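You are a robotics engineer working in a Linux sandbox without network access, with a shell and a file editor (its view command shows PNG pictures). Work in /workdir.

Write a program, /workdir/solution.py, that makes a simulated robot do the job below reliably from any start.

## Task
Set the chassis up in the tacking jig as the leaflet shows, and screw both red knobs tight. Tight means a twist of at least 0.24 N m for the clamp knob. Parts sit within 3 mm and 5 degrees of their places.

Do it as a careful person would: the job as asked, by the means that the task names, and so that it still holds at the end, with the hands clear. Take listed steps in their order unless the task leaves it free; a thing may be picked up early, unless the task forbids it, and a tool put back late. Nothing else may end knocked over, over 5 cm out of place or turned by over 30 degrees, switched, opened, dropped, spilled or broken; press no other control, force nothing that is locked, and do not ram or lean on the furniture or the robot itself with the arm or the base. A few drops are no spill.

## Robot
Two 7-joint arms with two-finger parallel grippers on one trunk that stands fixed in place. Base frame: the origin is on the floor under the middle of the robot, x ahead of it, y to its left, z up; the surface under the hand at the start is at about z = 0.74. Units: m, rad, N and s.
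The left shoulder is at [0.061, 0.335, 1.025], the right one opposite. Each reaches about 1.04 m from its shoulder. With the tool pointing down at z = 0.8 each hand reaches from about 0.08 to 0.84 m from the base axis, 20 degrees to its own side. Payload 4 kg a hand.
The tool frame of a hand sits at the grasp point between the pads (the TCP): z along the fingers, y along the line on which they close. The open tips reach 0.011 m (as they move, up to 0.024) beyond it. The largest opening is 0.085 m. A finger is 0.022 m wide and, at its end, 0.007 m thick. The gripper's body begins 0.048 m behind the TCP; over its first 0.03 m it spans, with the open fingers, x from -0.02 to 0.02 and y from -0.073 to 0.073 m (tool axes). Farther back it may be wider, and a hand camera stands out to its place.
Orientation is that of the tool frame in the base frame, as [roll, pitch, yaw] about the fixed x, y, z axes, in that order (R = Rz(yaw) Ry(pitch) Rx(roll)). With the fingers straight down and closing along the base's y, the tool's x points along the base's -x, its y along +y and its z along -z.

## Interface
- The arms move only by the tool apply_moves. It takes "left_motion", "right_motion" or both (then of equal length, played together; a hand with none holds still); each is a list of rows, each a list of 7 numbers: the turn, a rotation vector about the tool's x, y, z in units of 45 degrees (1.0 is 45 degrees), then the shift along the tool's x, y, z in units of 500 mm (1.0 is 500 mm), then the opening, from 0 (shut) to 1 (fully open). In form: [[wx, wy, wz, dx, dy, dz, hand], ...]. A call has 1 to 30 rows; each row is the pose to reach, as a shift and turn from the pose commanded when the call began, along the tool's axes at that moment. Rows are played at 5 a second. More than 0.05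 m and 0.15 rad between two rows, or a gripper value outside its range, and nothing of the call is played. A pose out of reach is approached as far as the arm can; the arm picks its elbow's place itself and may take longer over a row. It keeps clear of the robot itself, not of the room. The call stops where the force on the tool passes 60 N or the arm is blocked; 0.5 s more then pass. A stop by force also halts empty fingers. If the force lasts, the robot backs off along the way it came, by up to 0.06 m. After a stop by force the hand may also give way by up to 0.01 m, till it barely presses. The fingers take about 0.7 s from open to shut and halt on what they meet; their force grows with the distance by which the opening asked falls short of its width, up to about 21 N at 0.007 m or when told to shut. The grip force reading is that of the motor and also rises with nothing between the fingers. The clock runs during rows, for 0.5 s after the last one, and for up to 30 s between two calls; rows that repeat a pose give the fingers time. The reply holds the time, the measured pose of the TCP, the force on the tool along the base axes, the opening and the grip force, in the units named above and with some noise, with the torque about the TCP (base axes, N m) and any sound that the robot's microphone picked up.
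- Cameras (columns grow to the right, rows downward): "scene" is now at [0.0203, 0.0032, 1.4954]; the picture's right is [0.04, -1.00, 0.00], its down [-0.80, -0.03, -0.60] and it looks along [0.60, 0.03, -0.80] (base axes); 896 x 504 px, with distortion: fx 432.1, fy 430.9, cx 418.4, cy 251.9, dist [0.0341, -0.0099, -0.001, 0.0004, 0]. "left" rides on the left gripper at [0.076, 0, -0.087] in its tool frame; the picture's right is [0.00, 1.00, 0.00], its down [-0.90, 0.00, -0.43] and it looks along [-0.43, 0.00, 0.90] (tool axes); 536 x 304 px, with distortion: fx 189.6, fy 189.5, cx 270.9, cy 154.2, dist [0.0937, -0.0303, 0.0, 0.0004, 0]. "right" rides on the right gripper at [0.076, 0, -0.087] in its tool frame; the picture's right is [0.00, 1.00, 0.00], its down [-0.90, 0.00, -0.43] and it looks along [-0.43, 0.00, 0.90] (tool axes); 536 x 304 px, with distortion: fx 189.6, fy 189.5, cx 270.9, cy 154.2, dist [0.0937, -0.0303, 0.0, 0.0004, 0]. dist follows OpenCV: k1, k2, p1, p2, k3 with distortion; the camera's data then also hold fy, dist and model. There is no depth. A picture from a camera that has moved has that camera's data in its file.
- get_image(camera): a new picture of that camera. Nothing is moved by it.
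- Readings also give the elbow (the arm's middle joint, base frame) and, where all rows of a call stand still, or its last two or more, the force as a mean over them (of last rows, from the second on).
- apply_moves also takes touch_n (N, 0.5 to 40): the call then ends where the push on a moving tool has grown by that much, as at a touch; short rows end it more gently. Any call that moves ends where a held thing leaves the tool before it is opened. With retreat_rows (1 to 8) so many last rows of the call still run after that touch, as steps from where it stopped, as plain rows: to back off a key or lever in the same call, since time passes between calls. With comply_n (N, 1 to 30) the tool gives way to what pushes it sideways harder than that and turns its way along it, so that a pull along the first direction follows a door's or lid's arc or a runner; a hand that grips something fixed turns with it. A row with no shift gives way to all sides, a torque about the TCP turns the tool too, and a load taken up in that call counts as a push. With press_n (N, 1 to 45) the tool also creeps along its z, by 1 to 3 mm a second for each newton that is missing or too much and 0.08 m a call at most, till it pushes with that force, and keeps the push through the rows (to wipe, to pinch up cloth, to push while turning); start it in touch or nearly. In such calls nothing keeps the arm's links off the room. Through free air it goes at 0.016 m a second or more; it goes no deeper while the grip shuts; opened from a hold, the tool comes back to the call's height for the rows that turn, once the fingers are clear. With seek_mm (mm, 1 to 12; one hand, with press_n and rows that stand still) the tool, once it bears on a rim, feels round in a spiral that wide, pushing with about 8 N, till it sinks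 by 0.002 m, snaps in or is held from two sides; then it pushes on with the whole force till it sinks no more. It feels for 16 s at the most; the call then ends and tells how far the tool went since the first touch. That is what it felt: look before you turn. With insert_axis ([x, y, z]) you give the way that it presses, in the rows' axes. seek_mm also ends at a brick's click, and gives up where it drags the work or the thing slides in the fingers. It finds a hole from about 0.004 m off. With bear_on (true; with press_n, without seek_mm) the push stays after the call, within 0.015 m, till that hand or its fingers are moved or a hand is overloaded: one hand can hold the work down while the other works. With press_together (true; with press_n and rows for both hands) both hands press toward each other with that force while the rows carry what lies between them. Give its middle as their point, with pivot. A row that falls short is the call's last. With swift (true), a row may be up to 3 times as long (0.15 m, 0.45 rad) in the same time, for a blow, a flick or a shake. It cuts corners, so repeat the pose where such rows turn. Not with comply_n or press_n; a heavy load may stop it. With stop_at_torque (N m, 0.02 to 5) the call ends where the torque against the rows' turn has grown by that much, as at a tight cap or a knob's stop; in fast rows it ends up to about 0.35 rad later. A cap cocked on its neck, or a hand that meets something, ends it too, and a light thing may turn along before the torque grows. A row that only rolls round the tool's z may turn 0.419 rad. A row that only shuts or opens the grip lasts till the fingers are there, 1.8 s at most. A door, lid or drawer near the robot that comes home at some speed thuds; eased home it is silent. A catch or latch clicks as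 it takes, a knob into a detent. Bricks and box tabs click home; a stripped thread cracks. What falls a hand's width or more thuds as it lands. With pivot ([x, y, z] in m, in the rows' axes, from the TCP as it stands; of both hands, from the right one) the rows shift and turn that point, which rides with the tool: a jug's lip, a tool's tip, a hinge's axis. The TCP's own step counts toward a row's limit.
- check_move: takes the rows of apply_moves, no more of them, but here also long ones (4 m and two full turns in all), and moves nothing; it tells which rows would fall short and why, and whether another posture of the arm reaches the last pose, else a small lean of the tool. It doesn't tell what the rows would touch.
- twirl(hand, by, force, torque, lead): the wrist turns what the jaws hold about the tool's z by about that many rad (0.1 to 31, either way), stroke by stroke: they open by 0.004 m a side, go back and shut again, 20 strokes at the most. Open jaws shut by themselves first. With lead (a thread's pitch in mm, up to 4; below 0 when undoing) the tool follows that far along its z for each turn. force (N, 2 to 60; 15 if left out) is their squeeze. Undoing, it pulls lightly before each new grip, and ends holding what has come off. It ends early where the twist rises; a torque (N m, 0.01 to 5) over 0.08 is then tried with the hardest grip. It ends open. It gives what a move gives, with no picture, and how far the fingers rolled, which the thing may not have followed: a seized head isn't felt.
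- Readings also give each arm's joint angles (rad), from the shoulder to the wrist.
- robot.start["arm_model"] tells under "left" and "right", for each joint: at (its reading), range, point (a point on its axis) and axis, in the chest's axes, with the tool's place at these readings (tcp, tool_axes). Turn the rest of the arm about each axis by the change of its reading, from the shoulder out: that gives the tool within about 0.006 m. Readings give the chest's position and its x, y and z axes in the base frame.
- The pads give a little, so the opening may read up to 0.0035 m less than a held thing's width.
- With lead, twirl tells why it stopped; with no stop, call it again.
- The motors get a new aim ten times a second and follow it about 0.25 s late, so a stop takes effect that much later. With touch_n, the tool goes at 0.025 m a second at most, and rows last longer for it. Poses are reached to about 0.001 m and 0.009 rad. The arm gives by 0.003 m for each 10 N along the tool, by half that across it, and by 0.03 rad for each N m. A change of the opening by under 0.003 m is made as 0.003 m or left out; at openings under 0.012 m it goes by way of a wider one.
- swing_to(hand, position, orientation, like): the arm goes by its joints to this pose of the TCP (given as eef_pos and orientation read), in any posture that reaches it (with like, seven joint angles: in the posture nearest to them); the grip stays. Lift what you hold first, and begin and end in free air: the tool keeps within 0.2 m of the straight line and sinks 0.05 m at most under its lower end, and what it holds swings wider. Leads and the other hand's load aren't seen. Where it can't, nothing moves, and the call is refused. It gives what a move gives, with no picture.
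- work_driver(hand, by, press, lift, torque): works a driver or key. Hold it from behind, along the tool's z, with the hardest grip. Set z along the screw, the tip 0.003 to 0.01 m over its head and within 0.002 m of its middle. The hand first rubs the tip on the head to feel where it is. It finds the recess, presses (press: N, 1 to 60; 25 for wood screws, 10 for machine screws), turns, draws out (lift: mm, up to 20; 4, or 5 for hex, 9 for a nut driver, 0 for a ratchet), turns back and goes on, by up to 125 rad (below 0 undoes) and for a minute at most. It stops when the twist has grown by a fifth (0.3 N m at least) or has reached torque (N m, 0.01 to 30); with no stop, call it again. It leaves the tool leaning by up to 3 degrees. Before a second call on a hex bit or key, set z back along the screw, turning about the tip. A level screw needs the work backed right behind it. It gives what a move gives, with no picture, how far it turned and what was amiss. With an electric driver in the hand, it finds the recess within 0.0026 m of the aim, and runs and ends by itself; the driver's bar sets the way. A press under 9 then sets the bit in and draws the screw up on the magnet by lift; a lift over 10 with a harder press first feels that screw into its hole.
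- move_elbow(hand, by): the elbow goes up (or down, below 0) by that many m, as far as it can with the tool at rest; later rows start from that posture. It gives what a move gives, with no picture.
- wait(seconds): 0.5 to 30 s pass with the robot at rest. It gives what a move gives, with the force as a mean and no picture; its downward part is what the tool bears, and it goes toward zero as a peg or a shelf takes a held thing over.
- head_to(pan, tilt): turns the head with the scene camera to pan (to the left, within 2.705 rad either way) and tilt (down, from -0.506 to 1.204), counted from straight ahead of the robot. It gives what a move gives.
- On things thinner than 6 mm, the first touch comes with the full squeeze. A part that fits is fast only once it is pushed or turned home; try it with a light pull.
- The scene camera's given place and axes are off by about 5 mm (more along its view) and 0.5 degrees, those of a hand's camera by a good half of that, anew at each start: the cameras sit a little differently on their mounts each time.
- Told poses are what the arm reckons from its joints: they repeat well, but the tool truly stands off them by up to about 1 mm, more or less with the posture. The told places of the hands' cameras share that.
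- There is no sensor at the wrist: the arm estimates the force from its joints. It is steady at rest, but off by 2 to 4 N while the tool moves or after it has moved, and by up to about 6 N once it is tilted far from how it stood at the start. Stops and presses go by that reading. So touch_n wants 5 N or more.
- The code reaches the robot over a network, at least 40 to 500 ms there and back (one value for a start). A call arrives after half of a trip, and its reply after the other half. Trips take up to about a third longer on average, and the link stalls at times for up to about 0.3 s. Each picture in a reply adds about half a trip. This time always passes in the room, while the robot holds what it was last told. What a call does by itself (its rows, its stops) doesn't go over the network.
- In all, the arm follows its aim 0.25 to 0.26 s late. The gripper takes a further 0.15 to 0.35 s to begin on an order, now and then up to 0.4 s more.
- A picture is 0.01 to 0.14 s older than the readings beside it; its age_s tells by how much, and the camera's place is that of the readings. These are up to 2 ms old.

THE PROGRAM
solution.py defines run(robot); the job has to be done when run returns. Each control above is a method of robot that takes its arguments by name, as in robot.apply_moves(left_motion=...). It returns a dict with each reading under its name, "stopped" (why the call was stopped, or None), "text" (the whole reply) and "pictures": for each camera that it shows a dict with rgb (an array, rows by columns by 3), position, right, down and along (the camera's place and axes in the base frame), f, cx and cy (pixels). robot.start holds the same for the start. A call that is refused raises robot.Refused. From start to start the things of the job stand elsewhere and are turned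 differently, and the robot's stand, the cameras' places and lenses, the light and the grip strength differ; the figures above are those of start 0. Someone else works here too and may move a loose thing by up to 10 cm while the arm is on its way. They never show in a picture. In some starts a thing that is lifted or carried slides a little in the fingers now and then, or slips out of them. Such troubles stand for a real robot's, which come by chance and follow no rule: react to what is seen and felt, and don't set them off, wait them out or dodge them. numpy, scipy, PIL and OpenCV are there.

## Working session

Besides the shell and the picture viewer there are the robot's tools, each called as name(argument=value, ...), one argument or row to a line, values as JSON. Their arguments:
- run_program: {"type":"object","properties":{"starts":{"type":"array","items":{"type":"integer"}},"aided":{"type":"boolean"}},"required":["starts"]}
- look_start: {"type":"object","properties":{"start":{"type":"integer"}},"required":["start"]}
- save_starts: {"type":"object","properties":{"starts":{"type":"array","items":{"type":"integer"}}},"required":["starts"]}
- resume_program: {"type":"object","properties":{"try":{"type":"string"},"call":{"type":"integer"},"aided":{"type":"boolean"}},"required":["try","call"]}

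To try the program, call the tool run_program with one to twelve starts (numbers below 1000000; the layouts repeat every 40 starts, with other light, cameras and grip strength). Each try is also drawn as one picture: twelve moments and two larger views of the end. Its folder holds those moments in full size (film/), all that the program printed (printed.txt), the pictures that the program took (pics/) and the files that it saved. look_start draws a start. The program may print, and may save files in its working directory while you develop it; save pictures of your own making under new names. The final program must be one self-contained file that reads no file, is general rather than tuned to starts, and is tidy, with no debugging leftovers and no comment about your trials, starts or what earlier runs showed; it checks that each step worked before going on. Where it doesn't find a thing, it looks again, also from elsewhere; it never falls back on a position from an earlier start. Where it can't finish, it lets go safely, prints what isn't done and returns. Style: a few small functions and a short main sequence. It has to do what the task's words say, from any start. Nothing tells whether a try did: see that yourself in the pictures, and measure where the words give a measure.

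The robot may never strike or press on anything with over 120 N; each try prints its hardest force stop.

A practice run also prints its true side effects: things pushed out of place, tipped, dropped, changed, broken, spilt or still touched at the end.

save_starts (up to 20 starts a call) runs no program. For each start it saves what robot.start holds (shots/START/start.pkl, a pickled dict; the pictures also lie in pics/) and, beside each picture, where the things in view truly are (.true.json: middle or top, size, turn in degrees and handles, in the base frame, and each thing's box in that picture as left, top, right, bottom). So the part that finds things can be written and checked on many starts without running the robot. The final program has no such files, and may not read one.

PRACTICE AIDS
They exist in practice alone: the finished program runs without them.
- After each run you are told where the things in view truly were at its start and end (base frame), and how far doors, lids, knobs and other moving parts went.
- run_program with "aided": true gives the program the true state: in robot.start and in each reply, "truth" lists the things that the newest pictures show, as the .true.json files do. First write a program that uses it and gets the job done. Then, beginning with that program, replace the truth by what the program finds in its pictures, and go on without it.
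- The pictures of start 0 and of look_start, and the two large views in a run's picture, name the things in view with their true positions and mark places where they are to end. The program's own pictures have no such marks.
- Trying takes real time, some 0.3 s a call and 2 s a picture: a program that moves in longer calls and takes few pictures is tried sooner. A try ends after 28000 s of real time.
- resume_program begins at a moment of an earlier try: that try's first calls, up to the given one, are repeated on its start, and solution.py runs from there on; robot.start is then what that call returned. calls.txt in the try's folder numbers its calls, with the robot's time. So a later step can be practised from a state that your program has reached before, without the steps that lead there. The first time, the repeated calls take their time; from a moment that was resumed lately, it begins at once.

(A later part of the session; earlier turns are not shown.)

```bash
cd /workdir; cat dev/lg.sh dev/ed.py dev/lk.py dev/dbg.py dev/t5.py
```

```text
#!/bin/sh
# lg.sh run pattern [before] [after]
grep -v -e ' jig ' -e ' large ' -e ' plate ' /workdir/runs/$1/log.txt | sed -e 's/  */ /g' -e 's/\[ /[/g' -e 's/-0\. /0 /g' -e 's/-0\.\]/0]/g' -e 's/\b0\. /0 /g' -e 's/\b0\.\]/0]/g' -e 's/stopped in row . (.* hand): it sank and bears.*/SANK/' | grep -E -B${3:-0} -A${4:-0} "$2" | cut -c1-${W:-260}
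def sub(f,a,b):
    import glob
    f=glob.glob(f'/workdir/dev/{f}_*.py')[0]; s=open(f).read(); assert s.count(a)==1,(f,a,s.count(a)); open(f,'w').write(s.replace(a,b))
from h import *
def looks(run):
    L,K,jig=pickle.load(open(glob.glob(f'/workdir/runs/{run}/looks.pkl')[0],'rb'))
    V=[]
    for l in L:
        t=l['told']; v=View(dict(right=t[:3,0],down=t[:3,1],along=t[:3,2],position=t[:3,3],f=l['focal'][0],fy=l['focal'][1],cx=l['centre'][0],cy=l['centre'][1],dist=l['dist'],rgb=l['rgb']),l['mount'],l['tool'],l['gap']); v.info=l; V.append(v)
    return V,K,jig
def things_of(v):
    o=[]
    for k,T,p in v.info['things']:
        t=Thing(k,T); t.placed=p; o.append(t)
    return o
def crop(v,P,size=420,margin=14,dots=True):
    u=v.project(P); c=(u.min(0)+u.max(0))/2; h=max((u.max(0)-u.min(0)).max()/2+margin,20); s=size/(2*h)
    M=np.array([[s,0,size/2-s*c[0]],[0,s,size/2-s*c[1]]]); im=cv2.warpAffine(v.rgb.astype(np.uint8),M,(size,size),flags=cv2.INTER_CUBIC)
    if dots:
        for p in u@M[:,:2].T+M[:,2]: cv2.circle(im,(int(p[0]*16),int(p[1]*16)),14,(255,0,255),-1,cv2.LINE_AA,4)
    return im
def grid(ims,n,path):
    h=max(i.shape[0] for i in ims); w=max(i.shape[1] for i in ims); rows=(len(ims)+n-1)//n
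    o=np.zeros((rows*h,n*w,3),np.uint8)
    for k,i in enumerate(ims): o[k//n*h:k//n*h+i.shape[0],k%n*w:k%n*w+i.shape[1]]=i
    cv2.imwrite(path,o[...,::-1])
def label(im,t):
    im=np.ascontiguousarray(im); cv2.putText(im,t,(4,16),0,0.5,(0,0,0),3); cv2.putText(im,t,(4,16),0,0.5,(255,255,0),1); return im
def cell_at(run,i):
    V,K,jig=looks(run); s=int(run.split('start')[1])
    cell=Cell(FakeRobot(0,s%40) if False else FakeRobot(s%40)); cell.jig=jig; cell.things=things_of(V[i-1]); return cell,V
if __name__=='__main__':
    # lk.py run kept|raw idx...   (indices as in the log, 1-based)
    V,K,jig=looks(sys.argv[1]); ids=[int(a) for a in sys.argv[3:]]; ims=[]
    if sys.argv[2]=='raw':
        ims=[label(cv2.resize(V[i-1].rgb.astype(np.uint8),None,fx=1.4,fy=1.4,interpolation=cv2.INTER_CUBIC),str(i)) for i in ids]; grid(ims,2,'/workdir/v/a.png')
    else:
        for i,kind,T,tag in K:
            if i+1 in ids: ims.append(label(crop(V[i],apply(T,visible_edges(kind,T,V[i])[:,:3]),380),f'{i+1} {kind} {tag}'))
        grid(ims,4,'/workdir/v/a.png')
from lk import *
def why(cell,part,target,opening=None):
    others=cell.besides(part); kind=part.kind; width=GRIPS[kind][0]*MM; poses,costs=grips(kind); opening=opening or max(width+.006,.012)
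    for arm in cell.arms:
        ok=[]
        for T in (part.T,target):
            room=Room(others,Thing(kind,T)); tools=T@symmetries(kind)@poses[:,None]
            st=reach_costs(arm,tools,room,width,45*DEG,0.025); f=np.isfinite(st); r=np.zeros_like(f)
            idx=np.argwhere(f); tl=tools[f]
            r[f]=np.concatenate([np.isfinite(room.cost(tl[k:k+200],width,opening)) for k in range(0,len(tl),200)]) if len(tl) else []
            ok.append((f.any(1),r.any(1)))
        both=ok[0][1]&ok[1][1]
        print(arm.side,len(poses),'reach',ok[0][0].sum(),ok[1][0].sum(),'room',ok[0][1].sum(),ok[1][1].sum(),'both',both.sum(), 'rank',(costs<costs[both].min()).sum() if both.any() else None)
def cell_of(a):
    if 'start' in a: return cell_at(a,27)[0]
    cell=Cell(FakeRobot(int(a))); cell.things=[Thing(k,T) for k,T in pickle.load(open(f'/tmp/things{a}.pkl','rb'))]; cell.jig=cell.things[0].T; return cell
def upto(cell,kind):
    for k,goal,e in open_seats(cell):
        if k==kind: return goal
        p=cell.loose(k)[0]; p.T=goal; p.placed=True
def plot(cell,path='/workdir/v/a.png'):
    h=height_map(cell.things); im=cv2.applyColorMap(np.clip((h-TABLE)*2500+40*(h>TABLE+.001),0,255).astype(np.uint8),cv2.COLORMAP_TURBO)[::-1,::-1]
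    return np.ascontiguousarray(im[...,::-1])
from lk import *
# dry run of the choosing logic
def log(*a): pass
def transfer(cell,part,plan,target,entry=None):
    sw=np.linalg.norm(turn_of(plan.start[:3,:3].T@part.T[:3,:3]))/DEG
    if VERB or not entry or plan.cost>2.2 or sw>1: print(f'  {part.kind} {plan.arm.side} cost {plan.cost:.2f} lean {np.arcsin(plan.pick[2,0])/DEG:.0f} {np.arcsin(plan.place[2,0])/DEG:.0f} swing {sw:.0f} from {part.middle} to {target[:3,3]} tilt {tilt_of(target)/DEG:.0f}', 'SEAT' if entry else 'stop',f'{time.time()-STATE["t"]:.1f}s')
    STATE['t']=time.time(); part.T=target; part.placed=bool(entry)
def pull_rack(cell):
    rack, spine = (next((thing for thing in cell.things if thing.kind == kind), None) for kind in ('rack', 'spine'))
    if cell.rack_pulled: return
    arm, T = nearer_arm(cell, spine.middle), pose(spine.middle + 0.03 * Z, tool_axes(0))
    beyond = (arm.drawn_in(T) - T)[:3, 3]; by = unit(beyond) * min(np.linalg.norm(beyond) - 0.005, 0.038)
    if np.linalg.norm(beyond)>0.02:
        print('  pull',by); cell.rack_pulled=True
        for t in [rack]+cell.loose(*PLATES): t.T=shifted(t.T,by)
import h
h.transfer=transfer; h.pull_rack=pull_rack; h.log=log
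VERB=os.environ.get('V')
for a in sys.argv[1:]:
    if 'start' in a: cell,V=cell_at(a,27)
    else:
        cell=Cell(FakeRobot(int(a))); cell.things=[Thing(k,T) for k,T in pickle.load(open(f'/tmp/things{a}.pkl','rb'))]; cell.jig=cell.things[0].T
    print(a,len(cell.things)); STATE['t']=t0=time.time()
    try: assemble(cell)
    except Trouble as e: print('  TROUBLE',e,open_seats(cell)[0][0],[p.middle for p in cell.loose(open_seats(cell)[0][0])])
    print(f'  {time.time()-t0:.0f}s')
```

```bash
cd /workdir; cut -c1-220 runs/013_start4/log.txt | head -230
```

```text
[5] cal left [618.67  51.33 759.69] -89.9122 0.9878 [ 0.86 -1.37  2.87  1.46  6.53 -3.28]
[10] cal right [618.25  50.63 760.  ] -90.0684 0.9932 [2.17 1.13 3.74 3.66 2.28 4.38]
[26] large leaflet 0.44 [0.81 0.01] -90
[26] large bin 0.59 [ 0.92 -0.52] -93
[26] large rack 0.66 [0.7  0.34] 6
[26] large block 0.71 [ 0.72 -0.25] -90
[26] large channel 0.64 [0.49 0.33] 116
[26] plate wall [0.98, 0.83]
[26] plate divider [0.91, 0.84]
[26] plate spine [0.7]
[26] small bar 0.88 [ 0.5  -0.1   0.75] 0; 0.84 [ 0.46 -0.    0.75] 0; 0.39 [0.68 0.32 0.76] 7;
[26] small strap 0.92 [ 0.59 -0.37  0.75] 0; 0.91 [ 0.51 -0.21  0.74] 0; 0.43 [ 0.95 -0.45  0.84] 0;
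[26] small knob 0.90 [ 0.58 -0.13  0.75] 0; 0.89 [ 0.83 -0.28  0.75] 0;
[26] small boss 0.78 [ 0.61 -0.24  0.75] 0; 0.66 [ 0.66 -0.25  0.75] 0; 0.42 [ 0.75 -0.17  0.75] 1;
[26] small post 0.81 [ 0.59 -0.19  0.77] 0; 0.74 [ 0.83 -0.34  0.77] 0;
[26] small pin 0.73 [ 0.53 -0.29  0.76] 0; 0.68 [0.76 0.01 0.76] 0; 0.40 [ 0.56 -0.09  0.76] 0;
[26] small washer 0.71 [ 0.7  -0.33  0.77] 0; 0.69 [ 0.7  -0.28  0.77] 0; 0.43 [0.76 0.01 0.76] 12;
[28] again bar 0.84 [-0.91 -0.21  0.39] tilt 0 2 TRUE [ 2.1 -1.2  0.4] t0
[28] PLAN bar left 1.36 lean [-7.5 -7.5] head 10 0 [27.22  0.   30.93] swing 0 from [ 0.46 -0.    0.75] to [0.62 0.12 0.76] seat 151.6
[28] down [ 0.07  0.23 -0.21] None
[28] gap 0.016 [1.4 0.4 0.4]
[29] hold 0.93 [-0.4  -0.35 -0.  ][-0. -0. -0.] | 0.98 [-1.57 -0.37  2.01][ 0.  -1.2 -0. ] 0.016 TRUE [ 1.9 -0.2 -0.1] t0
[29] jig 0.81 [-0.08 -0.56 -0.32] 0.1328
[30] hold 0.86 [-0.06  0.16 -0.  ][-0.  -0.   0.2] | 0.89 [-0.95  0.08  2.33][ 0.  -1.7  0. ] 0.016 TRUE [ 2.7 -0.1  0.8] t0
[30] jig 0.8 [ 0.25 -0.28  0.12] 0.1177
[30] lower [ 0.96 -0.32 -0.57] [ 0.04  0.06 -0.1 ] [-1.   0.9  1.7] False
[30] draw [ 0.98 -0.23 -0.12] [-9.7  2.2  5. ] False
[32] SEAT bar 0.93 [ 0.29  0.05 -0.71][2.6 0.8 0.1] TRUE [ 1.5 -1.   0.2] t0
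[34] again bar 0.9 [-0.08  0.6   0.73] tilt 0 2 TRUE [ 0.9 -1.   0.3] t0
[34] PLAN bar left 1.35 lean [7.5 7.5] head -80 0 [27.22  0.   30.93] swing 0 from [ 0.5  -0.1   0.75] to [ 0.62 -0.02  0.76] seat 183.1
[34] down [0.36 0.14 0.93] None
[34] gap 0.016 [0.9 1.  1.6]
[35] hold 0.88 [-0.47 -0.8  -0.  ][-0.  -0.  -0.1] | 0.93 [-0.33 -0.81  1.42][-0.1 -2.7 -0.1] 0.016 TRUE [ 1.6 -0.6  0.3] t0
[35] jig 0.92 [ 0.06 -0.07  0.21] 0.0996
[36] hold 0.95 [0.39 0.38 0.  ][-0.   0.   0.1] | 0.95 [0.49 0.38 0.9 ][-0.1 -1.9  0. ] 0.016 TRUE [ 1.7 -0.7  0.3] t0
[36] jig 0.89 [ 0.17 -0.08  0.39] 0.1112
[36] lower [ 1.04 -0.62  0.97] [ 0.08 -0.6  -0.26] [-0.8  2.5  4.4] False
[36] draw [-2.44 -0.14  0.04] [2.6 1.4 3.8] False
[38] SEAT bar 0.98 [-0.24  0.6  -2.57][ 3.   0.4 -0.1] TRUE [ 1.5 -1.   0.2] t0
[40] again pin 0.61 [0.22 1.01 0.03] tilt 0 2 TRUE [ 0.6 -1.8 -0. ] t0
[40] PLAN pin left 1.04 lean [15. 15.] head -30 -90 [-2.06  1.19 40.31] swing 0 from [0.76 0.01 0.76] to [0.59 0.1  0.75] seat 214.3
[40] down [ 0.66 -0.36 -1.22] None
[40] gap 0.016 [-0.9  1.2  1.1]
[41] hold 0.54 [0.14 1.04 0.  ][0. 0. 0.] | 0.84 [0.58 0.98 1.43][ 0.2 -0.2  0.1] 0.016 TRUE [ 1.6 -1.8 -0.8] t1
[41] jig 1.0 [ 0.32  0.1  -0.04] 0.0092
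[42] hold 0.89 [-0.22 -0.2  -0.  ][-0. -0. -0.] | 0.94 [-0.   -0.2  -0.57][-0.  -1.1 -0. ] 0.016 TRUE [ 1.3 -0.7  1. ] t1
[42] jig 0.98 [0.37 0.06 0.01] -0.0131
[42] lower [ 0.21 -0.18 -0.92] [-0.05 -0.15 -0.11] [-0.1  1.8  3.3] False
[44] SEAT pin 0.83 [ 0.01  0.45 -0.09][ 0.4 -1.2  0. ] TRUE [ 1.5 -1.   0.2] t0
[46] again pin 0.59 [ 0.06 -0.16 -0.37] tilt 0 2 TRUE [ 1.2 -0.1  0.2] t0
[46] PLAN pin right 0.34 lean [-0.  0.] head 0 90 [ 0.    0.   39.15] swing 0 from [ 0.53 -0.29  0.76] to [0.64 0.   0.75] seat 250.1
[46] down [ 0.42 -0.52 -0.63] None
[46] gap 0.016 [-1.5 -0.5  0.6]
[47] hold 0.7 [ 0.26 -1.02  0.  ][ 0. -0. -0.] | 0.74 [-0.32 -1.07  0.95][-0.  -0.7 -0. ] 0.016 TRUE [ 1.5  0.4 -0.3] t0
[47] jig 1.0 [-0.02 -0.36  0.18] -0.0966
[48] hold 0.74 [ 0.37 -0.14  0.  ][-0. -0. -0.] | 0.86 [-0.31 -0.22  1.01][ 0.2 -0.4  0. ] 0.016 TRUE [1.3 0.1 0.1] t0
[48] jig 0.98 [ 0.04 -0.27  0.47] -0.0711
[48] lower [-0.43 -0.2   9.56] [ 0.   -0.01  0.13] [-0.5 -0.5  0.8] True
[48] seek [-0.21 -0.28  0.07] [ 0.1  1.4 -1.1] stopped in row 3 (right hand): it sank and bears again, or is held from two sides; the commanded pose is now the measured one right joints allow a turn about the tool's z of
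[50] SEAT pin 0.98 [-0.57 -0.41 -0.43][-0.4 -0.6  0. ] TRUE [ 1.5 -1.   0.2] t0
[52] again channel 0.91 [-0.    0.09  0.55] tilt 0 2 TRUE [ 1.1 -1.  -0.5] t0
[52] PLAN channel left 0.14 lean [0. 0.] head -64 -90 [ 0.   49.   39.52] swing 0 from [0.49 0.33 0.76] to [0.62 0.05 0.77] seat 298.8
[52] down [ 0.76 -0.06 -0.37] None
[52] gap 0.002 [0.2 0.9 1.8]
[53] hold 0.56 [-0.21  0.89 -0.08][ 0.4  0.5 -0.1] | 0.79 [-0.05  1.29  0.85][-0.7  0.4 -0.1] 0.002 TRUE [ 0.8 -1.4 -1.1] t0
[53] jig 1.0 [ 0.49 -0.   -0.04] -0.0689
[54] hold 0.91 [0.59 0.1  0.13][-0.  -0.5 -0.1] | 0.91 [0.6  0.09 0.15][ 0.  -0.5 -0.1] 0.002 TRUE [ 1.4 -0.7 -0. ] t0
[54] jig 0.98 [ 0.45  0.   -0.05] -0.0161
[54] lower [-0.47  0.36  0.44] [ 0.22 -0.3  -0.24] [ 0.9  2.1 -0.5] True
[56] SEAT channel 0.95 [0.38 0.65 0.24][-0.1  0.  -0.4] TRUE [ 1.5 -1.   0.2] t0
[58] again boss 0.75 [ 0.08  0.08 -0.03] tilt 0 2 TRUE [ 1.1 -0.8 -0.2] t0
[58] PLAN boss right 0.12 lean [0. 0.] head -30 30 [ 0.    0.   26.15] swing 0 from [ 0.61 -0.24  0.75] to [0.59 0.1  0.77] seat 335.8
[58] down [-0.7  -0.18 -0.61] None
[58] gap 0.0156 [ 0.6 -0.1  0.5]
[59] hold 0.86 [ 0.09 -0.76  0.  ][-0. -0. -0.] | 0.9 [ 0.46 -0.77 -0.53][-0.1 -1.2 -0. ] 0.0156 TRUE [ 1.5 -0.8 -0.8] t0
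[59] jig 0.89 [-0.22 -0.22  0.28] -0.0609
[60] hold 0.73 [ 0.1  -0.22  0.  ][-0. -0. -0.] | 0.75 [ 0.35 -0.25 -0.34][-0.1 -1.4 -0. ] 0.0156 TRUE [ 1.8 -0.8 -0.8] t0
[60] jig 0.86 [-0.26 -0.17  0.14] -0.0558
[60] lower [-0.17 -0.09 -2.23] [-0.18  0.32 -0.25] [0.2 0.  0.1] False
[62] SEAT boss 0.89 [-0.3  -0.34  1.06][-0.9  1.6  0. ] TRUE [ 1.5 -1.   0.2] t0
[64] again boss 0.58 [-0.35  0.29 -0.39] tilt 0 2 TRUE [ 1.6 -1.   0.2] t0
[64] PLAN boss right 0.48 lean [-4. -4.] head 0 30 [-6.28 -0.   27.09] swing 0 from [ 0.66 -0.25  0.75] to [0.64 0.   0.77] seat 367.1
[64] down [-0.22  0.32 -1.16] None
[64] gap 0.0156 [-1.1 -1.4  0.8]
[65] hold 0.79 [-0.27 -0.   -0.  ][ 0. -0. -0.] | 0.92 [-0.85 -0.27  0.73][ 0.  -3.7 -0. ] 0.0156 TRUE [1.9 0.1 0.4] t2
[65] jig 0.92 [-0.3  -0.9  -0.12] 0.0036
[66] hold 0.65 [-0.02 -0.62  0.  ][ 0. -0. -0.] | 0.82 [-0.33 -0.6   0.58][ 0.  -3.5 -0. ] 0.0156 TRUE [ 2.  -0.6  0.6] t2
[66] jig 0.9 [-0.48 -0.82 -0.15] -0.0052
[66] lower [ 0.06  0.24 -2.1 ] [ 0.12  0.13 -0.25] [0.4 1.2 0.4] False
[68] SEAT boss 0.92 [-0.08 -0.08  0.22][-0.7  1.  -0. ] TRUE [ 1.5 -1.   0.2] t0
[70] again wall 1.0 [ 0.15 -0.09  0.26] tilt 0 2 TRUE [ 1.2 -0.5 -0.3] t0
[70] PLAN wall left 0.57 lean [4. 4.] head 6 0 [-25.71   0.    43.46] swing 0 from [0.68 0.36 0.77] to [0.62 0.12 0.77] seat 404.5
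[70] down [0.   0.04 0.18] None
[70] gap 0.002 [0.3 1.  1. ]
[71] hold 0.77 [-0.06 -0.51  0.  ][-0.  0.  0.] | 0.77 [-0.11 -0.5  -0.15][-0.  -0.1  0. ] 0.002 TRUE [ 2.  -0.7 -0.8] t0
[71] jig 0.98 [-0.01  0.09 -0.16] 0.1133
[72] hold 0.73 [ 0.04  0.17 -0.  ][ 0. -0. -0.] | 0.73 [ 0.01  0.16 -0.12][ 0.  -0.1  0. ] 0.002 TRUE [ 1.  -0.2  0.1] t0
[72] jig 0.98 [ 0.11 -0.   -0.02] 0.0912
[72] lower [-0.07 -0.48  0.39] [-0.05 -0.12 -0.31] [-0.6  0.4  5.2] False
[74] SEAT wall 0.99 [-0.16  0.07 -0.66][ 0.1  0.1 -0.4] TRUE [ 1.5 -1.   0.2] t0
[76] again wall 1.0 [ 0.03 -0.16 -0.12] tilt 0 2 TRUE [ 1.8 -0.2  0.1] t0
[76] PLAN wall left 0.58 lean [7.5 7.5] head 6 0 [-27.2    0.    37.31] swing 0 from [0.67 0.39 0.77] to [ 0.62 -0.02  0.77] seat 435.2
[76] down [ 0.01 -0.2  -0.09] None
[76] gap 0.002 [-0.3  0.6  1.9]
[77] hold 1.0 [ 0.06 -0.55 -0.  ][-0.  -0.  -0.1] | 0.5 [0.17 0.3  1.2 ][-0.  -0.7  0.8] 0.002 TRUE [ 1.3 -0.7  0.3] t0
[77] jig 0.96 [0.31 0.11 0.03] 0.1588
[78] hold 0.91 [-0.22  0.21  0.  ][0. 0. 0.] | 0.88 [-0.29  0.21 -0.21][0. 0. 0.] 0.002 TRUE [ 1.2 -0.3 -0.3] t0
[78] jig 0.96 [ 0.2  -0.02  0.03] 0.1244
[78] lower [ 0.56  0.44 -0.16] [ 0.07 -0.09 -0.12] [-1.2  0.4  5.2] False
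[80] SEAT wall 0.86 [ 1.77 -0.46 -0.55][-0.1 -0.8 -0.2] TRUE [2.5 0.  0.2] t0
[82] again divider 1.0 [-0.92 -0.17 -0.2 ] tilt 0 2 TRUE [ 1.5 -0.9  0.2] t0
[82] PLAN divider left 0.06 lean [-0.  0.] head 5 0 [ 0.   -0.   37.52] swing 0 from [0.68 0.28 0.77] to [0.62 0.07 0.77] seat 466.7
[82] down [ 0.93 -0.64 -0.42] None
[82] gap 0.002 [1.6 0.  0.9]
[83] hold 1.0 [-0.01 -0.96 -0.  ][-0.   0.  -0.1] | 0.67 [-0.31  0.58  0.51][ 0.  -0.1  0.2] 0.002 TRUE [ 1.4 -0.6 -0.3] t0
[83] jig 0.96 [0.39 0.25 0.04] 0.0947
[84] hold 1.0 [-0.07  0.52 -0.  ][ 0.  0. -0.] | 1.0 [ 0.21  0.51 -0.07][ 0.   0.5 -0. ] 0.002 TRUE [ 0.8 -0.4 -0.4] t0
[84] jig 0.93 [0.43 0.22 0.18] 0.1131
[84] lower [ 0.76 -0.11 -0.32] [-0.04 -0.03  0.04] [0.9 1.3 4.3] False
[86] SEAT divider 0.85 [1.22 0.26 0.28][-0.1  0.1 -0. ] TRUE [ 2.5 -1.   0.2] t0
[88] again divider 0.98 [ 0.61 -0.18  0.14] tilt 0 2 TRUE [ 1.2 -0.6 -0.1] t0
[88] PLAN divider left 0.06 lean [-0.  0.] head 6 0 [ 0.   -0.   37.52] swing 0 from [0.68 0.32 0.77] to [0.62 0.03 0.77] seat 497.0
[88] down [ 0.7  -0.4  -0.36] None
[88] gap 0.002 [0.4 0.3 1.6]
[89] hold 1.0 [ 0.03 -0.47  0.  ][-0. -0.  0.] | 0.68 [-0.21  1.03  0.58][ 0.1 -0.1  0.3] 0.002 TRUE [ 0.5 -0.1 -0.6] t0
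[89] jig 0.98 [ 0.35  0.06 -0.03] 0.1026
[90] hold 1.0 [0.02 0.33 0.  ][ 0. -0. -0.] | 1.0 [ 0.26  0.33 -0.08][ 0.   0.4 -0. ] 0.002 TRUE [ 1.  -0.4 -0. ] t0
[90] jig 0.94 [0.35 0.04 0.13] 0.1145
[90] lower [-0.   -0.31  0.07] [-0.05 -0.07 -0.08] [-0.8  1.7  4.5] False
[92] SEAT divider 0.85 [0.25 0.25 0.18][-0.1 -0.4 -0.2] TRUE [ 1.5 -1.   0.2] t0
[94] again spine 0.92 [ 0.37  0.03 -0.1 ] tilt 0 2 TRUE [ 1.3 -0.8  0.1] t0
[94] PLAN spine left 0.28 lean [-0.  0.] head -85 -90 [ 0.    0.   37.52] swing 0 from [0.76 0.34 0.77] to [0.62 0.05 0.77] seat 530.0
[94] down [-0.4  -0.33 -0.82] None
[94] gap 0.002 [-0.5  0.5  1.6]
[95] hold 0.59 [-0.06 -0.01  0.  ][-0.   0.  -0.4] | 0.79 [-0.35  1.21  0.1 ][0.1 0.5 0.1] 0.002 TRUE [-0.2 -1.2 -0.8] t1
[95] jig 0.98 [ 0.51 -0.   -0.04] -0.0044
[96] hold 0.56 [ 0.01  0.22 -0.  ][ 0.   0.  -0.1] | 0.68 [ 0.89  0.3  -0.05][ 0.   0.3 -0.2] 0.002 TRUE [ 1.  -1.7 -0.5] t1
[96] jig 0.98 [ 0.49 -0.   -0.11] 0.0081
[96] lower [-0.06  0.29  0.26] [-0.33 -0.33 -0.09] [-0.1  2.1  6. ] False
[98] SEAT spine 0.95 [ 0.22 -0.81  0.5 ][ 0.5  0.3 -0.2] TRUE [ 1.5 -1.   0.2] t0
[100] again post 0.71 [-0.14  0.18 -0.02] tilt 0 2 TRUE [ 1.5 -1.   0.7] t0
[100] PLAN post left 0.32 lean [7.5 7.5] head -45 -60 [-2.27  2.27 59.38] swing 0 from [ 0.59 -0.19  0.77] to [0.62 0.18 0.75] seat 561.1
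[100] down [-0.14 -0.2  -0.57] None
[100] gap 0.018 [-0.4  2.3  1.7]
[101] hold 0.88 [0.23 0.42 0.  ][ 0. -0.  0.] | 1.0 [-0.07  0.64  0.51][ 0.2 -1.   0.1] 0.018 TRUE [ 1.3 -1.6  0.5] t1
[101] jig 0.96 [ 0.18  0.26 -0.34] 0.0963
[102] hold 0.73 [ 0.48 -0.07  0.  ][ 0. -0.  0.] | 0.76 [ 2.06  0.28 -0.56][-0.2  1.1 -0.1] 0.018 TRUE [ 1.4 -0.9  0.4] t1
[102] jig 1.0 [ 0.39  0.27 -0.11] 0.1249
[102] lower [ 0.27 -0.61  0.96] [-0.09 -0.05 -0.28] [-0.4  1.1  2.3] True
[104] SEAT post 0.85 [0.25 0.13 0.02][-0.1 -0.2  0. ] TRUE [ 1.6 -1.   1.2] t0
[106] again post 0.68 [ 0.62  0.71 -0.49] tilt 0 2 TRUE [ 1.4 -1.2  0.8] t0
[106] PLAN post right 0.45 lean [15. 15.] head 0 60 [-2.36 -0.   58.75] swing 0 from [ 0.83 -0.34  0.77] to [ 0.62 -0.08  0.75] seat 598.2
[106] down [-0.38 -0.1  -0.34] None
[106] gap 0.0176 [ 0.8 -0.9 -0.9]
[107] hold 1.0 [-0.27 -1.02 -0.  ][-0.  0. -0.] | 1.0 [-0.77 -0.97  0.6 ][-0.1  0.9 -0.1] 0.0176 TRUE [ 2.2 -0.1  0.5] t0
[107] jig 1.0 [-0.15 -0.77 -0.37] -0.018
[108] hold 0.79 [ 0.09 -0.15  0.  ][-0.  0. -0.] | 0.73 [ 0.6  -0.29  0.34][0.1 1.8 0.1] 0.0176 TRUE [ 1.9 -0.8  1. ] t0
[108] jig 1.0 [ 0.07 -0.75 -0.21] 0.0481
[108] lower [-0.41  0.29  9.9 ] [-0.01  0.09 -0.32] [-0.1  0.6 -3.2] True
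[108] seek [-0.42  0.08  0.3 ] [-0.2  0.   0.1] stopped in row 3 (right hand): it sank and bears again, or is held from two sides; the commanded pose is now the measured one right joints allow a turn about the tool's z o
[110] SEAT post 0.9 [ 0.11 -0.38 -0.29][-0.  -0.1  0. ] TRUE [ 1.5 -1.   1.2] t0
[112] again strap 0.9 [0.27 0.12 0.36] tilt 0 2 TRUE [  75.3 -157.7   -0.1] t0
[112] PLAN strap left 0.42 lean [0. 0.] head 13 -90 [ 4.    0.   25.77] swing 0 from [ 0.51 -0.21  0.75] to [0.62 0.16 0.81] seat 640.7
[112] down [ 0.22  0.22 -0.52] None
[112] gap 0.0248 [0.1 1.6 1.8]
[113] hold 0.95 [-0.53  1.14 -0.  ][-0.  -0.  -0.1] | 0.92 [-0.88  1.14  0.58][-0.1 -0.6 -0.1] 0.0248 TRUE [ -30.4 -524.6 -129.6] t0
[113] jig 1.0 [0.54 0.74 0.02] 0.0668
[114] hold 0.92 [ 0.51 -0.    0.  ][-0. -0.  0.] | 0.91 [0.35 0.   0.35][-0.1 -0.3 -0. ] 0.0248 TRUE [ -32.2 -524.2 -106.3] t0
[114] jig 0.99 [ 0.58  0.54 -0.22] 0.0265
[114] lower [ 0.11 -0.46  0.63] [0.09 0.01 0.23] [-0.5  1.1  4.3] False
[116] SEAT strap 0.86 [ 1.37  1.06 -1.67][1.  0.6 0.2] TRUE [ -31.4 -524.   -67.8] t0
[118] again strap 0.92 [ 0.5   0.16 -0.53] tilt 0 2 TRUE [ 0.5 -1.  -0.3] t0
[118] PLAN strap right 0.25 lean [-4. -4.] head -50 90 [-1.69  0.   25.71] swing 0 from [ 0.59 -0.37  0.75] to [ 0.62 -0.05  0.81] seat 678.7
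[118] down [-0.24  0.44 -0.4 ] None
[118] gap 0.0252 [ 0.6 -1.5  0.3]
[119] hold 0.9 [ 0.21 -0.85  0.  ][0. 0. 0.] | 0.92 [ 0.56 -0.82 -0.64][-0.   0.6  0. ] 0.0252 TRUE [ 1.8 -0.5 -0.7] t0
[119] jig 1.0 [ 0.14 -0.41 -0.02] -0.0824
[120] hold 0.9 [-0.25 -0.09 -0.  ][-0.  0. -0.] | 0.92 [ 0.09 -0.07 -0.61][-0.   0.4 -0. ] 0.0252 TRUE [ 1.7 -0.1  0. ] t0
[120] jig 0.98 [ 0.23 -0.36  0.3 ] -0.0541
[120] lower [-0.01  0.16  0.35] [-0.03 -0.07 -0.11] [ 0.1 -0.6  1.3] True
[122] SEAT strap 0.93 [0.13 0.41 0.2 ][-0.8 -0.  -0.1] TRUE [1.5 0.  0.2] t0
[124] again washer 0.64 [-0.24  0.17 -0.12] tilt 0 2 TRUE [ 1.5 -1.  -0.2] t0
[124] PLAN washer right 0.34 lean [7.5 7.5] head 0 45 [ 0.82 -0.   23.67] swing 0 from [ 0.7  -0.27  0.77] to [0.62 0.15 0.82] seat 713.5
[124] down [-0.23 -0.51 -0.06] None
[124] gap 0.0228 [0.2 0.3 0.5]
[125] hold 0.85 [ 0.01 -0.76  0.  ][-0.  0. -0.] | 0.87 [-0.01 -0.83  0.07][-0.1  2.9 -0. ] 0.0228 TRUE [ 2.2 -0.8 -0.1] t3
[125] jig 1.0 [-0.4  -0.47  0.05] -0.0274
[126] hold 0.77 [ 0.08 -0.13  0.  ][0. 0. 0.] | 0.78 [-0.33 -0.04  0.74][ 0.1 -3.1  0. ] 0.0228 TRUE [ 1.9 -0.6 -0.1] t3
[126] jig 1.0 [-0.59 -0.29 -0.17] -0.0168
[126] lower [ 0.09 -0.01 -1.09] [-0.16 -0.25  0.47] [0.9 0.3 0.2] False
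[128] SEAT washer 0.98 [-0.45  0.29 -1.48][ 1.5 -0.5  0. ] TRUE [1.6 0.  0.2] t0
[130] again washer 0.63 [ 0.31  0.29 -0.75] tilt 0 2 TRUE [-78.  481.7  52.1] t0
[130] PLAN washer right 0.01 lean [-0.  0.] head 0 30 [ 0.    0.   22.88] swing 0 from [ 0.7  -0.33  0.77] to [ 0.62 -0.05  0.82] seat 744.5
[130] down [ 0.46 -0.26 -0.45] None
[130] gap 0.0228 [-0.1 -0.3 -0.6]
[131] hold 0.74 [-0.53 -0.61 -0.  ][0. 0. 0.] | 0.76 [-0.46 -0.64 -0.32][ 0.1  2.8 -0. ] 0.0228 TRUE [  1.6 207.2 -50.8] t0
[131] jig 0.97 [ 0.15 -0.53  0.05] -0.0266
[132] hold 0.74 [ 0.01 -0.26  0.  ][ 0. -0.  0.] | 0.78 [-0.76 -0.14  0.91][ 0.1  1.5 -0. ] 0.0228 TRUE [  0.9 208.  -28.1] t0
[132] jig 0.93 [ 0.1  -0.54 -0.06] -0.002
[132] lower [-0.17 -0.06 -1.72] [-0.08  0.   -0.32] [1.3 0.9 2.1] False
[134] SEAT washer 0.98 [ 0.33 -0.51 -0.51][ 0.  -0.2  0. ] TRUE [  1.5 208.    0.2] t0
[136] again knob 0.89 [0.03 0.33 0.66] tilt 0 2 
[136] PLAN knob left 0.05 lean [-0.  0.] head -90 -15 [-0.    0.   30.22] swing 0 from [ 0.58 -0.13  0.75] to [0.62 0.15 0.82] seat 781.8
[136] down [0.52 0.68 0.27] None
[136] gap 0.032 [0.5 0.9 2. ]
[137] hold 0.86 [-0.11 -0.09  0.  ][ 0.  0. -0.] | 0.83 [-1.66 -0.12  2.07][-0.   1.5  0. ] 0.032 
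[137] jig 0.98 [ 0.26  0.03 -0.11] 0.1246
[138] hold 0.83 [-0.03 -0.02  0.  ][ 0.  0. -0.] | 0.83 [-1.34 -0.07  1.75][ 0.   1.2 -0. ] 0.032 
[138] jig 0.96 [ 0.29 -0.03 -0.17] 0.1259
[138] lower [ 0.51  0.33 -1.96] [-0.02 -0.12  0.03] [-0.4  1.5  1.5] False
[138] seek [  0.48  -0.49 -10.06] [-6.6 -1.1  9.1] None left joints allow a turn about the tool's z of: [3.665, -3.491] / the left tool went since the first touch: [0.0, 0.0002, -0.0004]
[138] twirl [619.9 154.4 857.5] -2.841 0.0472 None fingers rolled: 15.882 / strokes: 6
[138] twirl [620.  154.5 854.6] -2.861 0.0472 None fingers rolled: 12.566 / strokes: 5
[138] twirl [620.1 154.6 853. ] -0.67 0.0472 the twist at the wrist rose to the torque asked for fingers rolled: 9.652 / strokes: 6 / stopped: the twist at the wrist rose to the torque asked for
[140] SEAT knob 0.73 [0.06 0.31 0.09][ 3.  -1.1  0. ] 
[142] again knob 0.89 [-0.06  0.52 -0.19] tilt 0 2 
[142] PLAN knob right 0.29 lean [15. 15.] head 15 60 [-2.07 -0.55 27.42] swing 0 from [ 0.83 -0.28  0.75] to [0.46 0.   0.74] stop 1027.3
[142] down [-0.73 -0.38 -0.92] None
[142] gap 0.0316 [-0.4  1.1 -0.8]
[143] hold 0.8 [ 0.17 -0.94  0.  ][-0.  0. -0.] | 0.85 [ 0.08 -1.06  0.17][-0.1 -2.4 -0.1] 0.0316 
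[143] lower [0.77 0.14 0.26] [ 0.13 -0.34 -0.11] [ 0.  -0.2  3.2] False
[145] again knob 0.87 [0.77 0.53 0.33] tilt 0 2 
[145] PLAN knob left 0.03 lean [-0.  0.] head -45 -30 [ 0.    0.   30.22] swing 0 from [0.46 0.   0.75] to [ 0.62 -0.05  0.82] seat 1060.7
[145] down [ 0.13  0.07 -0.15] None
[145] gap 0.0316 [0.  0.8 0. ]
[146] hold 0.87 [0.09 0.11 0.  ][ 0. -0. -0.] | 0.8 [-1.3   0.11  1.82][ 0.1 -1.5  0. ] 0.0316 
[146] jig 1.0 [ 0.49 -0.13  0.24] 0.0924
[147] hold 0.93 [-0.5  -0.04 -0.  ][-0. -0. -0.] | 0.87 [-1.54 -0.04  1.25][ 0.  -1.8  0. ] 0.0316 
[147] jig 1.0 [ 0.51 -0.21  0.33] 0.0824
[147] lower [ 0.25 -0.07 -1.35] [ 0.12  0.04 -0.03] [-0.9  1.3  1.8] False
```

```bash
cd /workdir; ls v runs/013_start4 runs/013_start4/film start0/pics; cat runs/013_start4/printed.txt; tail -n 12 runs/013_start4/log.txt | cut -c1-200; head -c 1500 runs/013_start4/calls.txt; wc -l runs/013_start4/calls.txt
```

```text
runs/013_start4:
calls.txt
film
film.png
log.txt
looks.pkl
pics
printed.txt
solution.py

runs/013_start4/film:
00_0s.png
01_32s.png
02_67s.png
03_142s.png
04_201s.png
05_282s.png
06_397s.png
07_548s.png
08_716s.png
09_941s.png
10_1151s.png
11_1293s.png

start0/pics:
000_left.json
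000_left.png
000_right.json
000_right.png
000_scene.json
000_scene.png

v:
a.png
b.png
g0.png
g1.png
g2.png
g3.png
g4.png
g5.png
g6.png
placed 20 jig [618.46  50.98]
[145] gap 0.0316 [0.  0.8 0. ]
[146] hold 0.87 [0.09 0.11 0.  ][ 0. -0. -0.] | 0.8 [-1.3   0.11  1.82][ 0.1 -1.5  0. ] 0.0316 
[146] jig 1.0 [ 0.49 -0.13  0.24] 0.0924
[147] hold 0.93 [-0.5  -0.04 -0.  ][-0. -0. -0.] | 0.87 [-1.54 -0.04  1.25][ 0.  -1.8  0. ] 0.0316 
[147] jig 1.0 [ 0.51 -0.21  0.33] 0.0824
[147] lower [ 0.25 -0.07 -1.35] [ 0.12  0.04 -0.03] [-0.9  1.3  1.8] False
[147] seek [ -0.53   0.2  -10.85] [1.  1.1 3.1] stopped in row 3 (left hand): it sank and bears again, or is held from two sides; the commanded pose is now the measured one left joints allow a turn ab
[147] twirl [619.8 -53.6 857.6] -2.854 0.0472 None fingers rolled: 15.708 / strokes: 6
[147] twirl [619.  -53.5 855.4] -2.709 0.0472 None fingers rolled: 12.392 / strokes: 5
[147] twirl [620.  -53.3 854.2] -0.379 0.0472 the twist at the wrist rose to the torque asked for fingers rolled: 9.652 / strokes: 6 / stopped: the twist at the wrist rose to the torque asked for
[149] SEAT knob 0.74 [ 0.4   0.32 -0.01][0.7 0.5 0. ] 
[149] END 1368 cpu 74
1 5.0 s apply_moves
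2 6.5 s apply_moves
3 11.7 s apply_moves
4 13.1 s apply_moves
5 13.3 s get_image
6 18.8 s apply_moves
7 18.9 s get_image
8 21.9 s apply_moves
9 22.0 s get_image
10 25.4 s apply_moves
11 25.6 s get_image
12 28.7 s apply_moves
13 28.9 s get_image
14 32.2 s apply_moves
15 32.4 s get_image
16 37.3 s apply_moves
17 42.4 s apply_moves
18 42.6 s get_image
19 45.6 s apply_moves
20 45.7 s get_image
21 49.1 s apply_moves
22 49.2 s get_image
23 52.4 s apply_moves
24 52.6 s get_image
25 55.9 s apply_moves
26 56.1 s get_image
27 62.0 s apply_moves
28 63.0 s apply_moves
29 67.1 s apply_moves
30 67.2 s get_image
31 69.6 s apply_moves
32 69.8 s get_image
33 71.9 s apply_moves
34 72.1 s get_image
35 74.3 s apply_moves
36 74.4 s get_image
37 77.4 s apply_moves
38 77.5 s get_image
39 79.7 s apply_moves
40 79.8 s get_image
41 82.2 s apply_moves
42 82.4 s get_image
43 84.7 s apply_moves
44 84.9 s get_image
45 87.9 s apply_moves
46 91.8 s apply_moves
47 91.9 s get_image
48 94.3 s apply_moves
49 94.4 s get_image
50 96.6 s apply_moves
51 96.8 s get_image
52 98.9 s apply_moves
53 99.1 s get_image
54 101.9 s apply_moves
55 102.0 s get_image
56 104.2 s apply_moves
57 104.3 s get_image
58 106.5 s apply_moves
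59 106.7 s get_image
60 109.0 s apply_moves
61 109.2 s get_image
62 142.1 s apply_moves
63 148.0 s apply_moves
64 149.3 s apply_moves
65 149.4 s get_image
66 151.6 s apply_moves
67 151.8 s get_image
68 155.1 s apply_moves
69 156.4 s apply_moves
70 157.8 s apply_moves
71 159.5 s a512 runs/013_start4/calls.txt
```

View /workdir/start0/pics/000_scene.png

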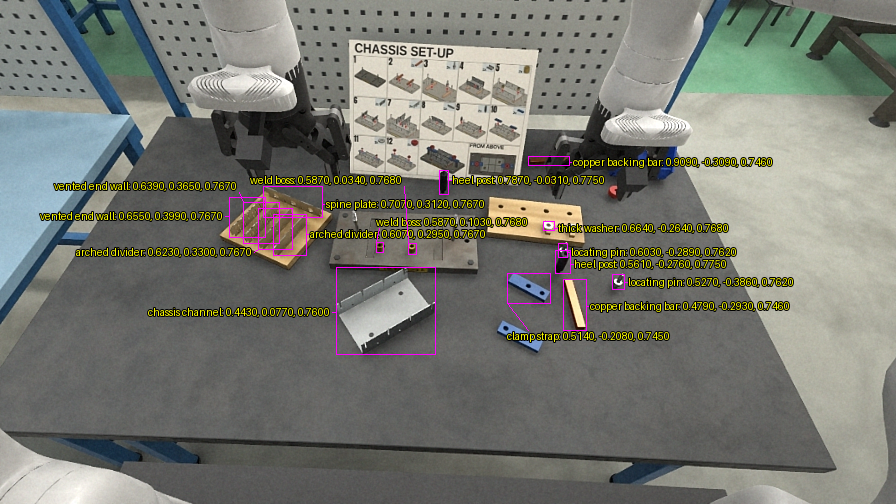

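```bash
cd /workdir/dev; W=420 ./lg.sh 013_start1 'drive|TROUBLE' 6 1; echo; W=300 ./lg.sh 013_start8 'PLAN channel' 1 14 | head -70
```

```text
[40] gap 0.016 [0.4 0.2 0.5]
[41] hold 0.9 [-0.28 0.56 0 ][0 0 0.3] | 0.95 [-0.25 0.58 2. ][0 -2. 0.3] 0.016 TRUE [-0.3 0.1 0.5] t0
[42] hold 0.94 [0.13 0.64 0 ][0 0 0.2] | 0.92 [0.26 0.67 0.72][0 -1.2 0.2] 0.016 TRUE [0.3 0.6 0.6] t0
[42] lower [0.98 0.08 2.56] [0.07 -0.49 -0.07] [0.4 -0.2 -0.3] True
[42] seek [-1.55 0.3 -1. ] [2.6 -6.2 6.3] None right joints allow a turn about the tool's z of: [3.142, -4.189] / the right tool went since the first touch: [-0.0021, -0.0008, -0.0016]
[42] draw [-2.36 0.47 -0.92] [8. -5.2 4.7] False
[42] drive right [0.59 -0.02 0.81] [0.59 -0.02 0.82] [0.236, 0.958, -0.634, 1.311, 0.682, 0.97, -0.953] None 9]
right_wrist_torque: [-0.15, 0.2, -0.14]
--
right_joint angles: [0.236, 0.958, -0.634, 1.311, 0.682, 0.97, -0.953]
right_elbow: [0.3939, -0.2559, 1.27]
right joints allow a turn about the tool's z of: [3.142, -4.189]
chest position: [0.0002, 0.0001, 1.0249]
chest axes: [[1.0, 0.0, 0.0], [0.0, 1.0, 0.0], [0.0, 0.0, 1.0]]
head pan, tilt: [-0.061, 0.925]
[42] TROUBLE the right arm did not get through: out of reach
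[58] small bar 0.82 [0.62 -0.02 0.76] 0; 0.32 [0.6 0.4 0.76] 0; 0.31 [0.6 0.31 0.76] 4;

[61] again channel 0.96 [1.19 -0.15 0.48] tilt 0 2 TRUE [0.9 0.3 -0.5] t0
[61] PLAN channel left 0.16 lean [0 0] head 58 -90 [0 -49. 39.52] swing 0 from [0.49 0.26 0.76] to [0.67 0.05 0.77] seat 366.6
[61] down [0.49 -0.03 -0.7 ] None
[61] gap 0.0021 [0.4 2.1 2.2]
[62] hold 0.77 [-1.48 1.31 -0.97][-1.5 -0.1 -0.3] | 0.69 [-1.45 2.62 -1.15][-0.1 -0.1 -0.4] 0.0021 TRUE [1.6 -1.3 -2.7] t1
[63] hold 0.71 [0.59 0.67 -0.42][-0.8 0.2 0.1] | 0.68 [0.26 2.07 0.55][0.5 1.5 0 ] 0.0021 TRUE [2.2 -1.2 -3. ] t1
[63] lower [-0.66 0.49 3.72] [-0.2 -0.08 0 ] [-0.2 1.4 -3.4] True
[63] seek [-0.13 2.15 4.39] [-3.1 -1.5 -2.1] SANK
[64] hold 0.76 [0.13 -0.07 -0.69][-0.1 -0.1 0 ] | 0.74 [0.13 -0.02 -0.81][-0.2 -0.1 0 ] 0.0021 TRUE [2.4 -0.4 -3.7] t1
[65] hold 0.74 [-0.05 0.32 0.45][-0.8 0 0.1] | 0.72 [-0.03 0.16 0.9 ][-0.3 -0.1 0 ] 0.0021 TRUE [2.7 -1.4 -3.5] t1
[65] lower [-0.55 0.12 4.46] [-0.07 0.12 -0.23] [-1.1 0 -1.8] True
[65] seek [-3.15 0.63 6. ] [-0.2 -0.3 -1.8] SANK
[66] hold 0.97 [-0.16 -0.88 1.66][1.4 -0.2 -0.1] | 0.75 [-0.36 -0.39 -1.08][0 -0.1 0 ] 0.0021 TRUE [1.9 -1.1 -0.8] t2
[67] hold 0.74 [0.89 0.33 -0.96][-0.1 0 0 ] | 0.61 [0.53 1.95 -0.57][0.4 1.3 0 ] 0.0021 TRUE [2. -1.1 -3. ] t1
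[67] lower [-0.07 0.7 2.84] [-0.07 0.38 0.02] [-2.6 0.6 -2.3] True
[67] seek [-2.61 1.22 3.85] [1.3 -1. 0.4] SANK
--
[86] again channel 0.96 [1.44 -0.16 0.64] tilt 0 2 TRUE [1.4 0.3 -0.6] t0
[86] PLAN channel left 0.16 lean [0 0] head 57 -90 [0 -49. 39.52] swing 0 from [0.49 0.26 0.76] to [0.67 0.05 0.77] seat 526.6
[86] down [-0.3 -1.21 -0.06] None
[86] gap 0.0021 [-0.8 1.2 1.1]
[87] hold 0.69 [0.16 0.89 -1.1 ][-1.2 0.4 0.3] | 0.75 [1. 2.11 -0.78][0.6 -1. 0.2] 0.0021 TRUE [1.4 -0.6 -2.9] t1
[88] hold 0.66 [-0.92 0.87 -0.62][-0.8 -0.4 -0.3] | 0.79 [-0.77 2.16 0.87][0.9 -0.4 -0.3] 0.0021 TRUE [1.7 -1.4 -3. ] t0
[88] lower [-0.53 0.11 3.62] [-0.05 0.35 0.06] [-2.5 0.3 -2.8] True
[88] seek [-2.31 2.8 5.46] [2.2 -6.9 3.3] None left joints allow a turn about the tool's z of: [2.618, -4.712] / the left tool went since the first touch: [-0.0036, 0.003, -0.0001]
[88] drive left [0.62 0.06 0.83] [0.62 0.05 0.84] [0.192, 0.979, -0.606, 1.157, 0.581, 1.119, 0.766] None _wrist_torque: [-0.01, 0.23, 0.1]
right_finger_gap: 0.0851
right_grasp_force: 0.1
right_joint angles: [-1.269, 0.169, -0.742, 1.881, 0.119, 1.136, 0.489]
right_elbow: [0.0729, -0.3951, 1.4402]
left joints allow a turn about the tool's z of: [2.443, -4.712]
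chest position: [0.0001, -0.0002, 1.0247]
chest axes: [[1.0, 0.0, -0.0001], [0.0, 1.0, 0.0], [0.0001, 0.0, 1.0]]
--
[113] again channel 0.96 [0.38 -0.23 0.5 ] tilt 0 2 TRUE [0.6 0.6 -0.5] t0
[113] PLAN channel left 0.16 lean [0 0] head 57 -90 [0 -49. 39.52] swing 0 from [0.49 0.26 0.76] to [0.67 0.05 0.77] seat 688.3
[113] down [-0.24 0.26 -0.83] None
[113] gap 0.0021 [-0.2 0.3 0.8]
[114] hold 0.57 [-0.12 0.74 -0.12][1.5 -1.2 -0.8] | 0.7 [-0.39 1.35 0.44][-0.5 -0.1 -0.6] 0.0021 TRUE [1.2 -0.8 -2.5] t1
[115] hold 0.66 [-0.12 0.86 -0.7 ][-2.7 1.2 0.2] | 0.9 [0.12 1.8 1.57][-0.1 1.1 0.2] 0.0021 TRUE [1.5 -0.9 -2.1] t2
[115] lower [0.71 -0.11 0.24] [0.15 -0.57 -0.08] [-4.5 1.1 1.2] False
[117] SEAT channel 0.89 [-0.39 0.49 1.12][0 0.4 0.2] TRUE [1.1 0.3 0.1] t0
[119] again boss 0.79 [-0.94 0.72 0.64] tilt 0 2 TRUE [1.3 0.4 -0.1] t0
[119] PLAN boss left 0.8 lean [15. 15.] head 0 0 [1.62 0 29.31] swing 0 from [0.76 0.05 0.75] to [0.65 0.1 0.77] seat 724.1
[119] down [0.48 0.48 -0.2 ] None
[119] gap 0.0156 [-1.4 -1.3 1.8]
[120] hold 0.72 [0.19 -0.01 0 ][0 0 0] | 0.79 [-0.22 -0.17 0.56][-0.1 2.8 -0.1] 0.0156 TRUE [0.8 0.8 0 ] t0
[121] hold 0.56 [-0.1 0.33 0 ][0 0 0] | 0.56 [-0.38 0.33 0.32][-0.1 -0.5 0 ] 0.0156 TRUE [1.9 0.2 -0.4] t0
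[121] lower [0.35 -0.11 -2.81] [-0.17 -0.15 -0.01] [-1.8 0 1.2] False
[123] SEAT boss 0.8 [-0.84 0.28 0.19][1.2 -0.6 0 ] TRUE [0.3 -0.6 0.1] t0
```

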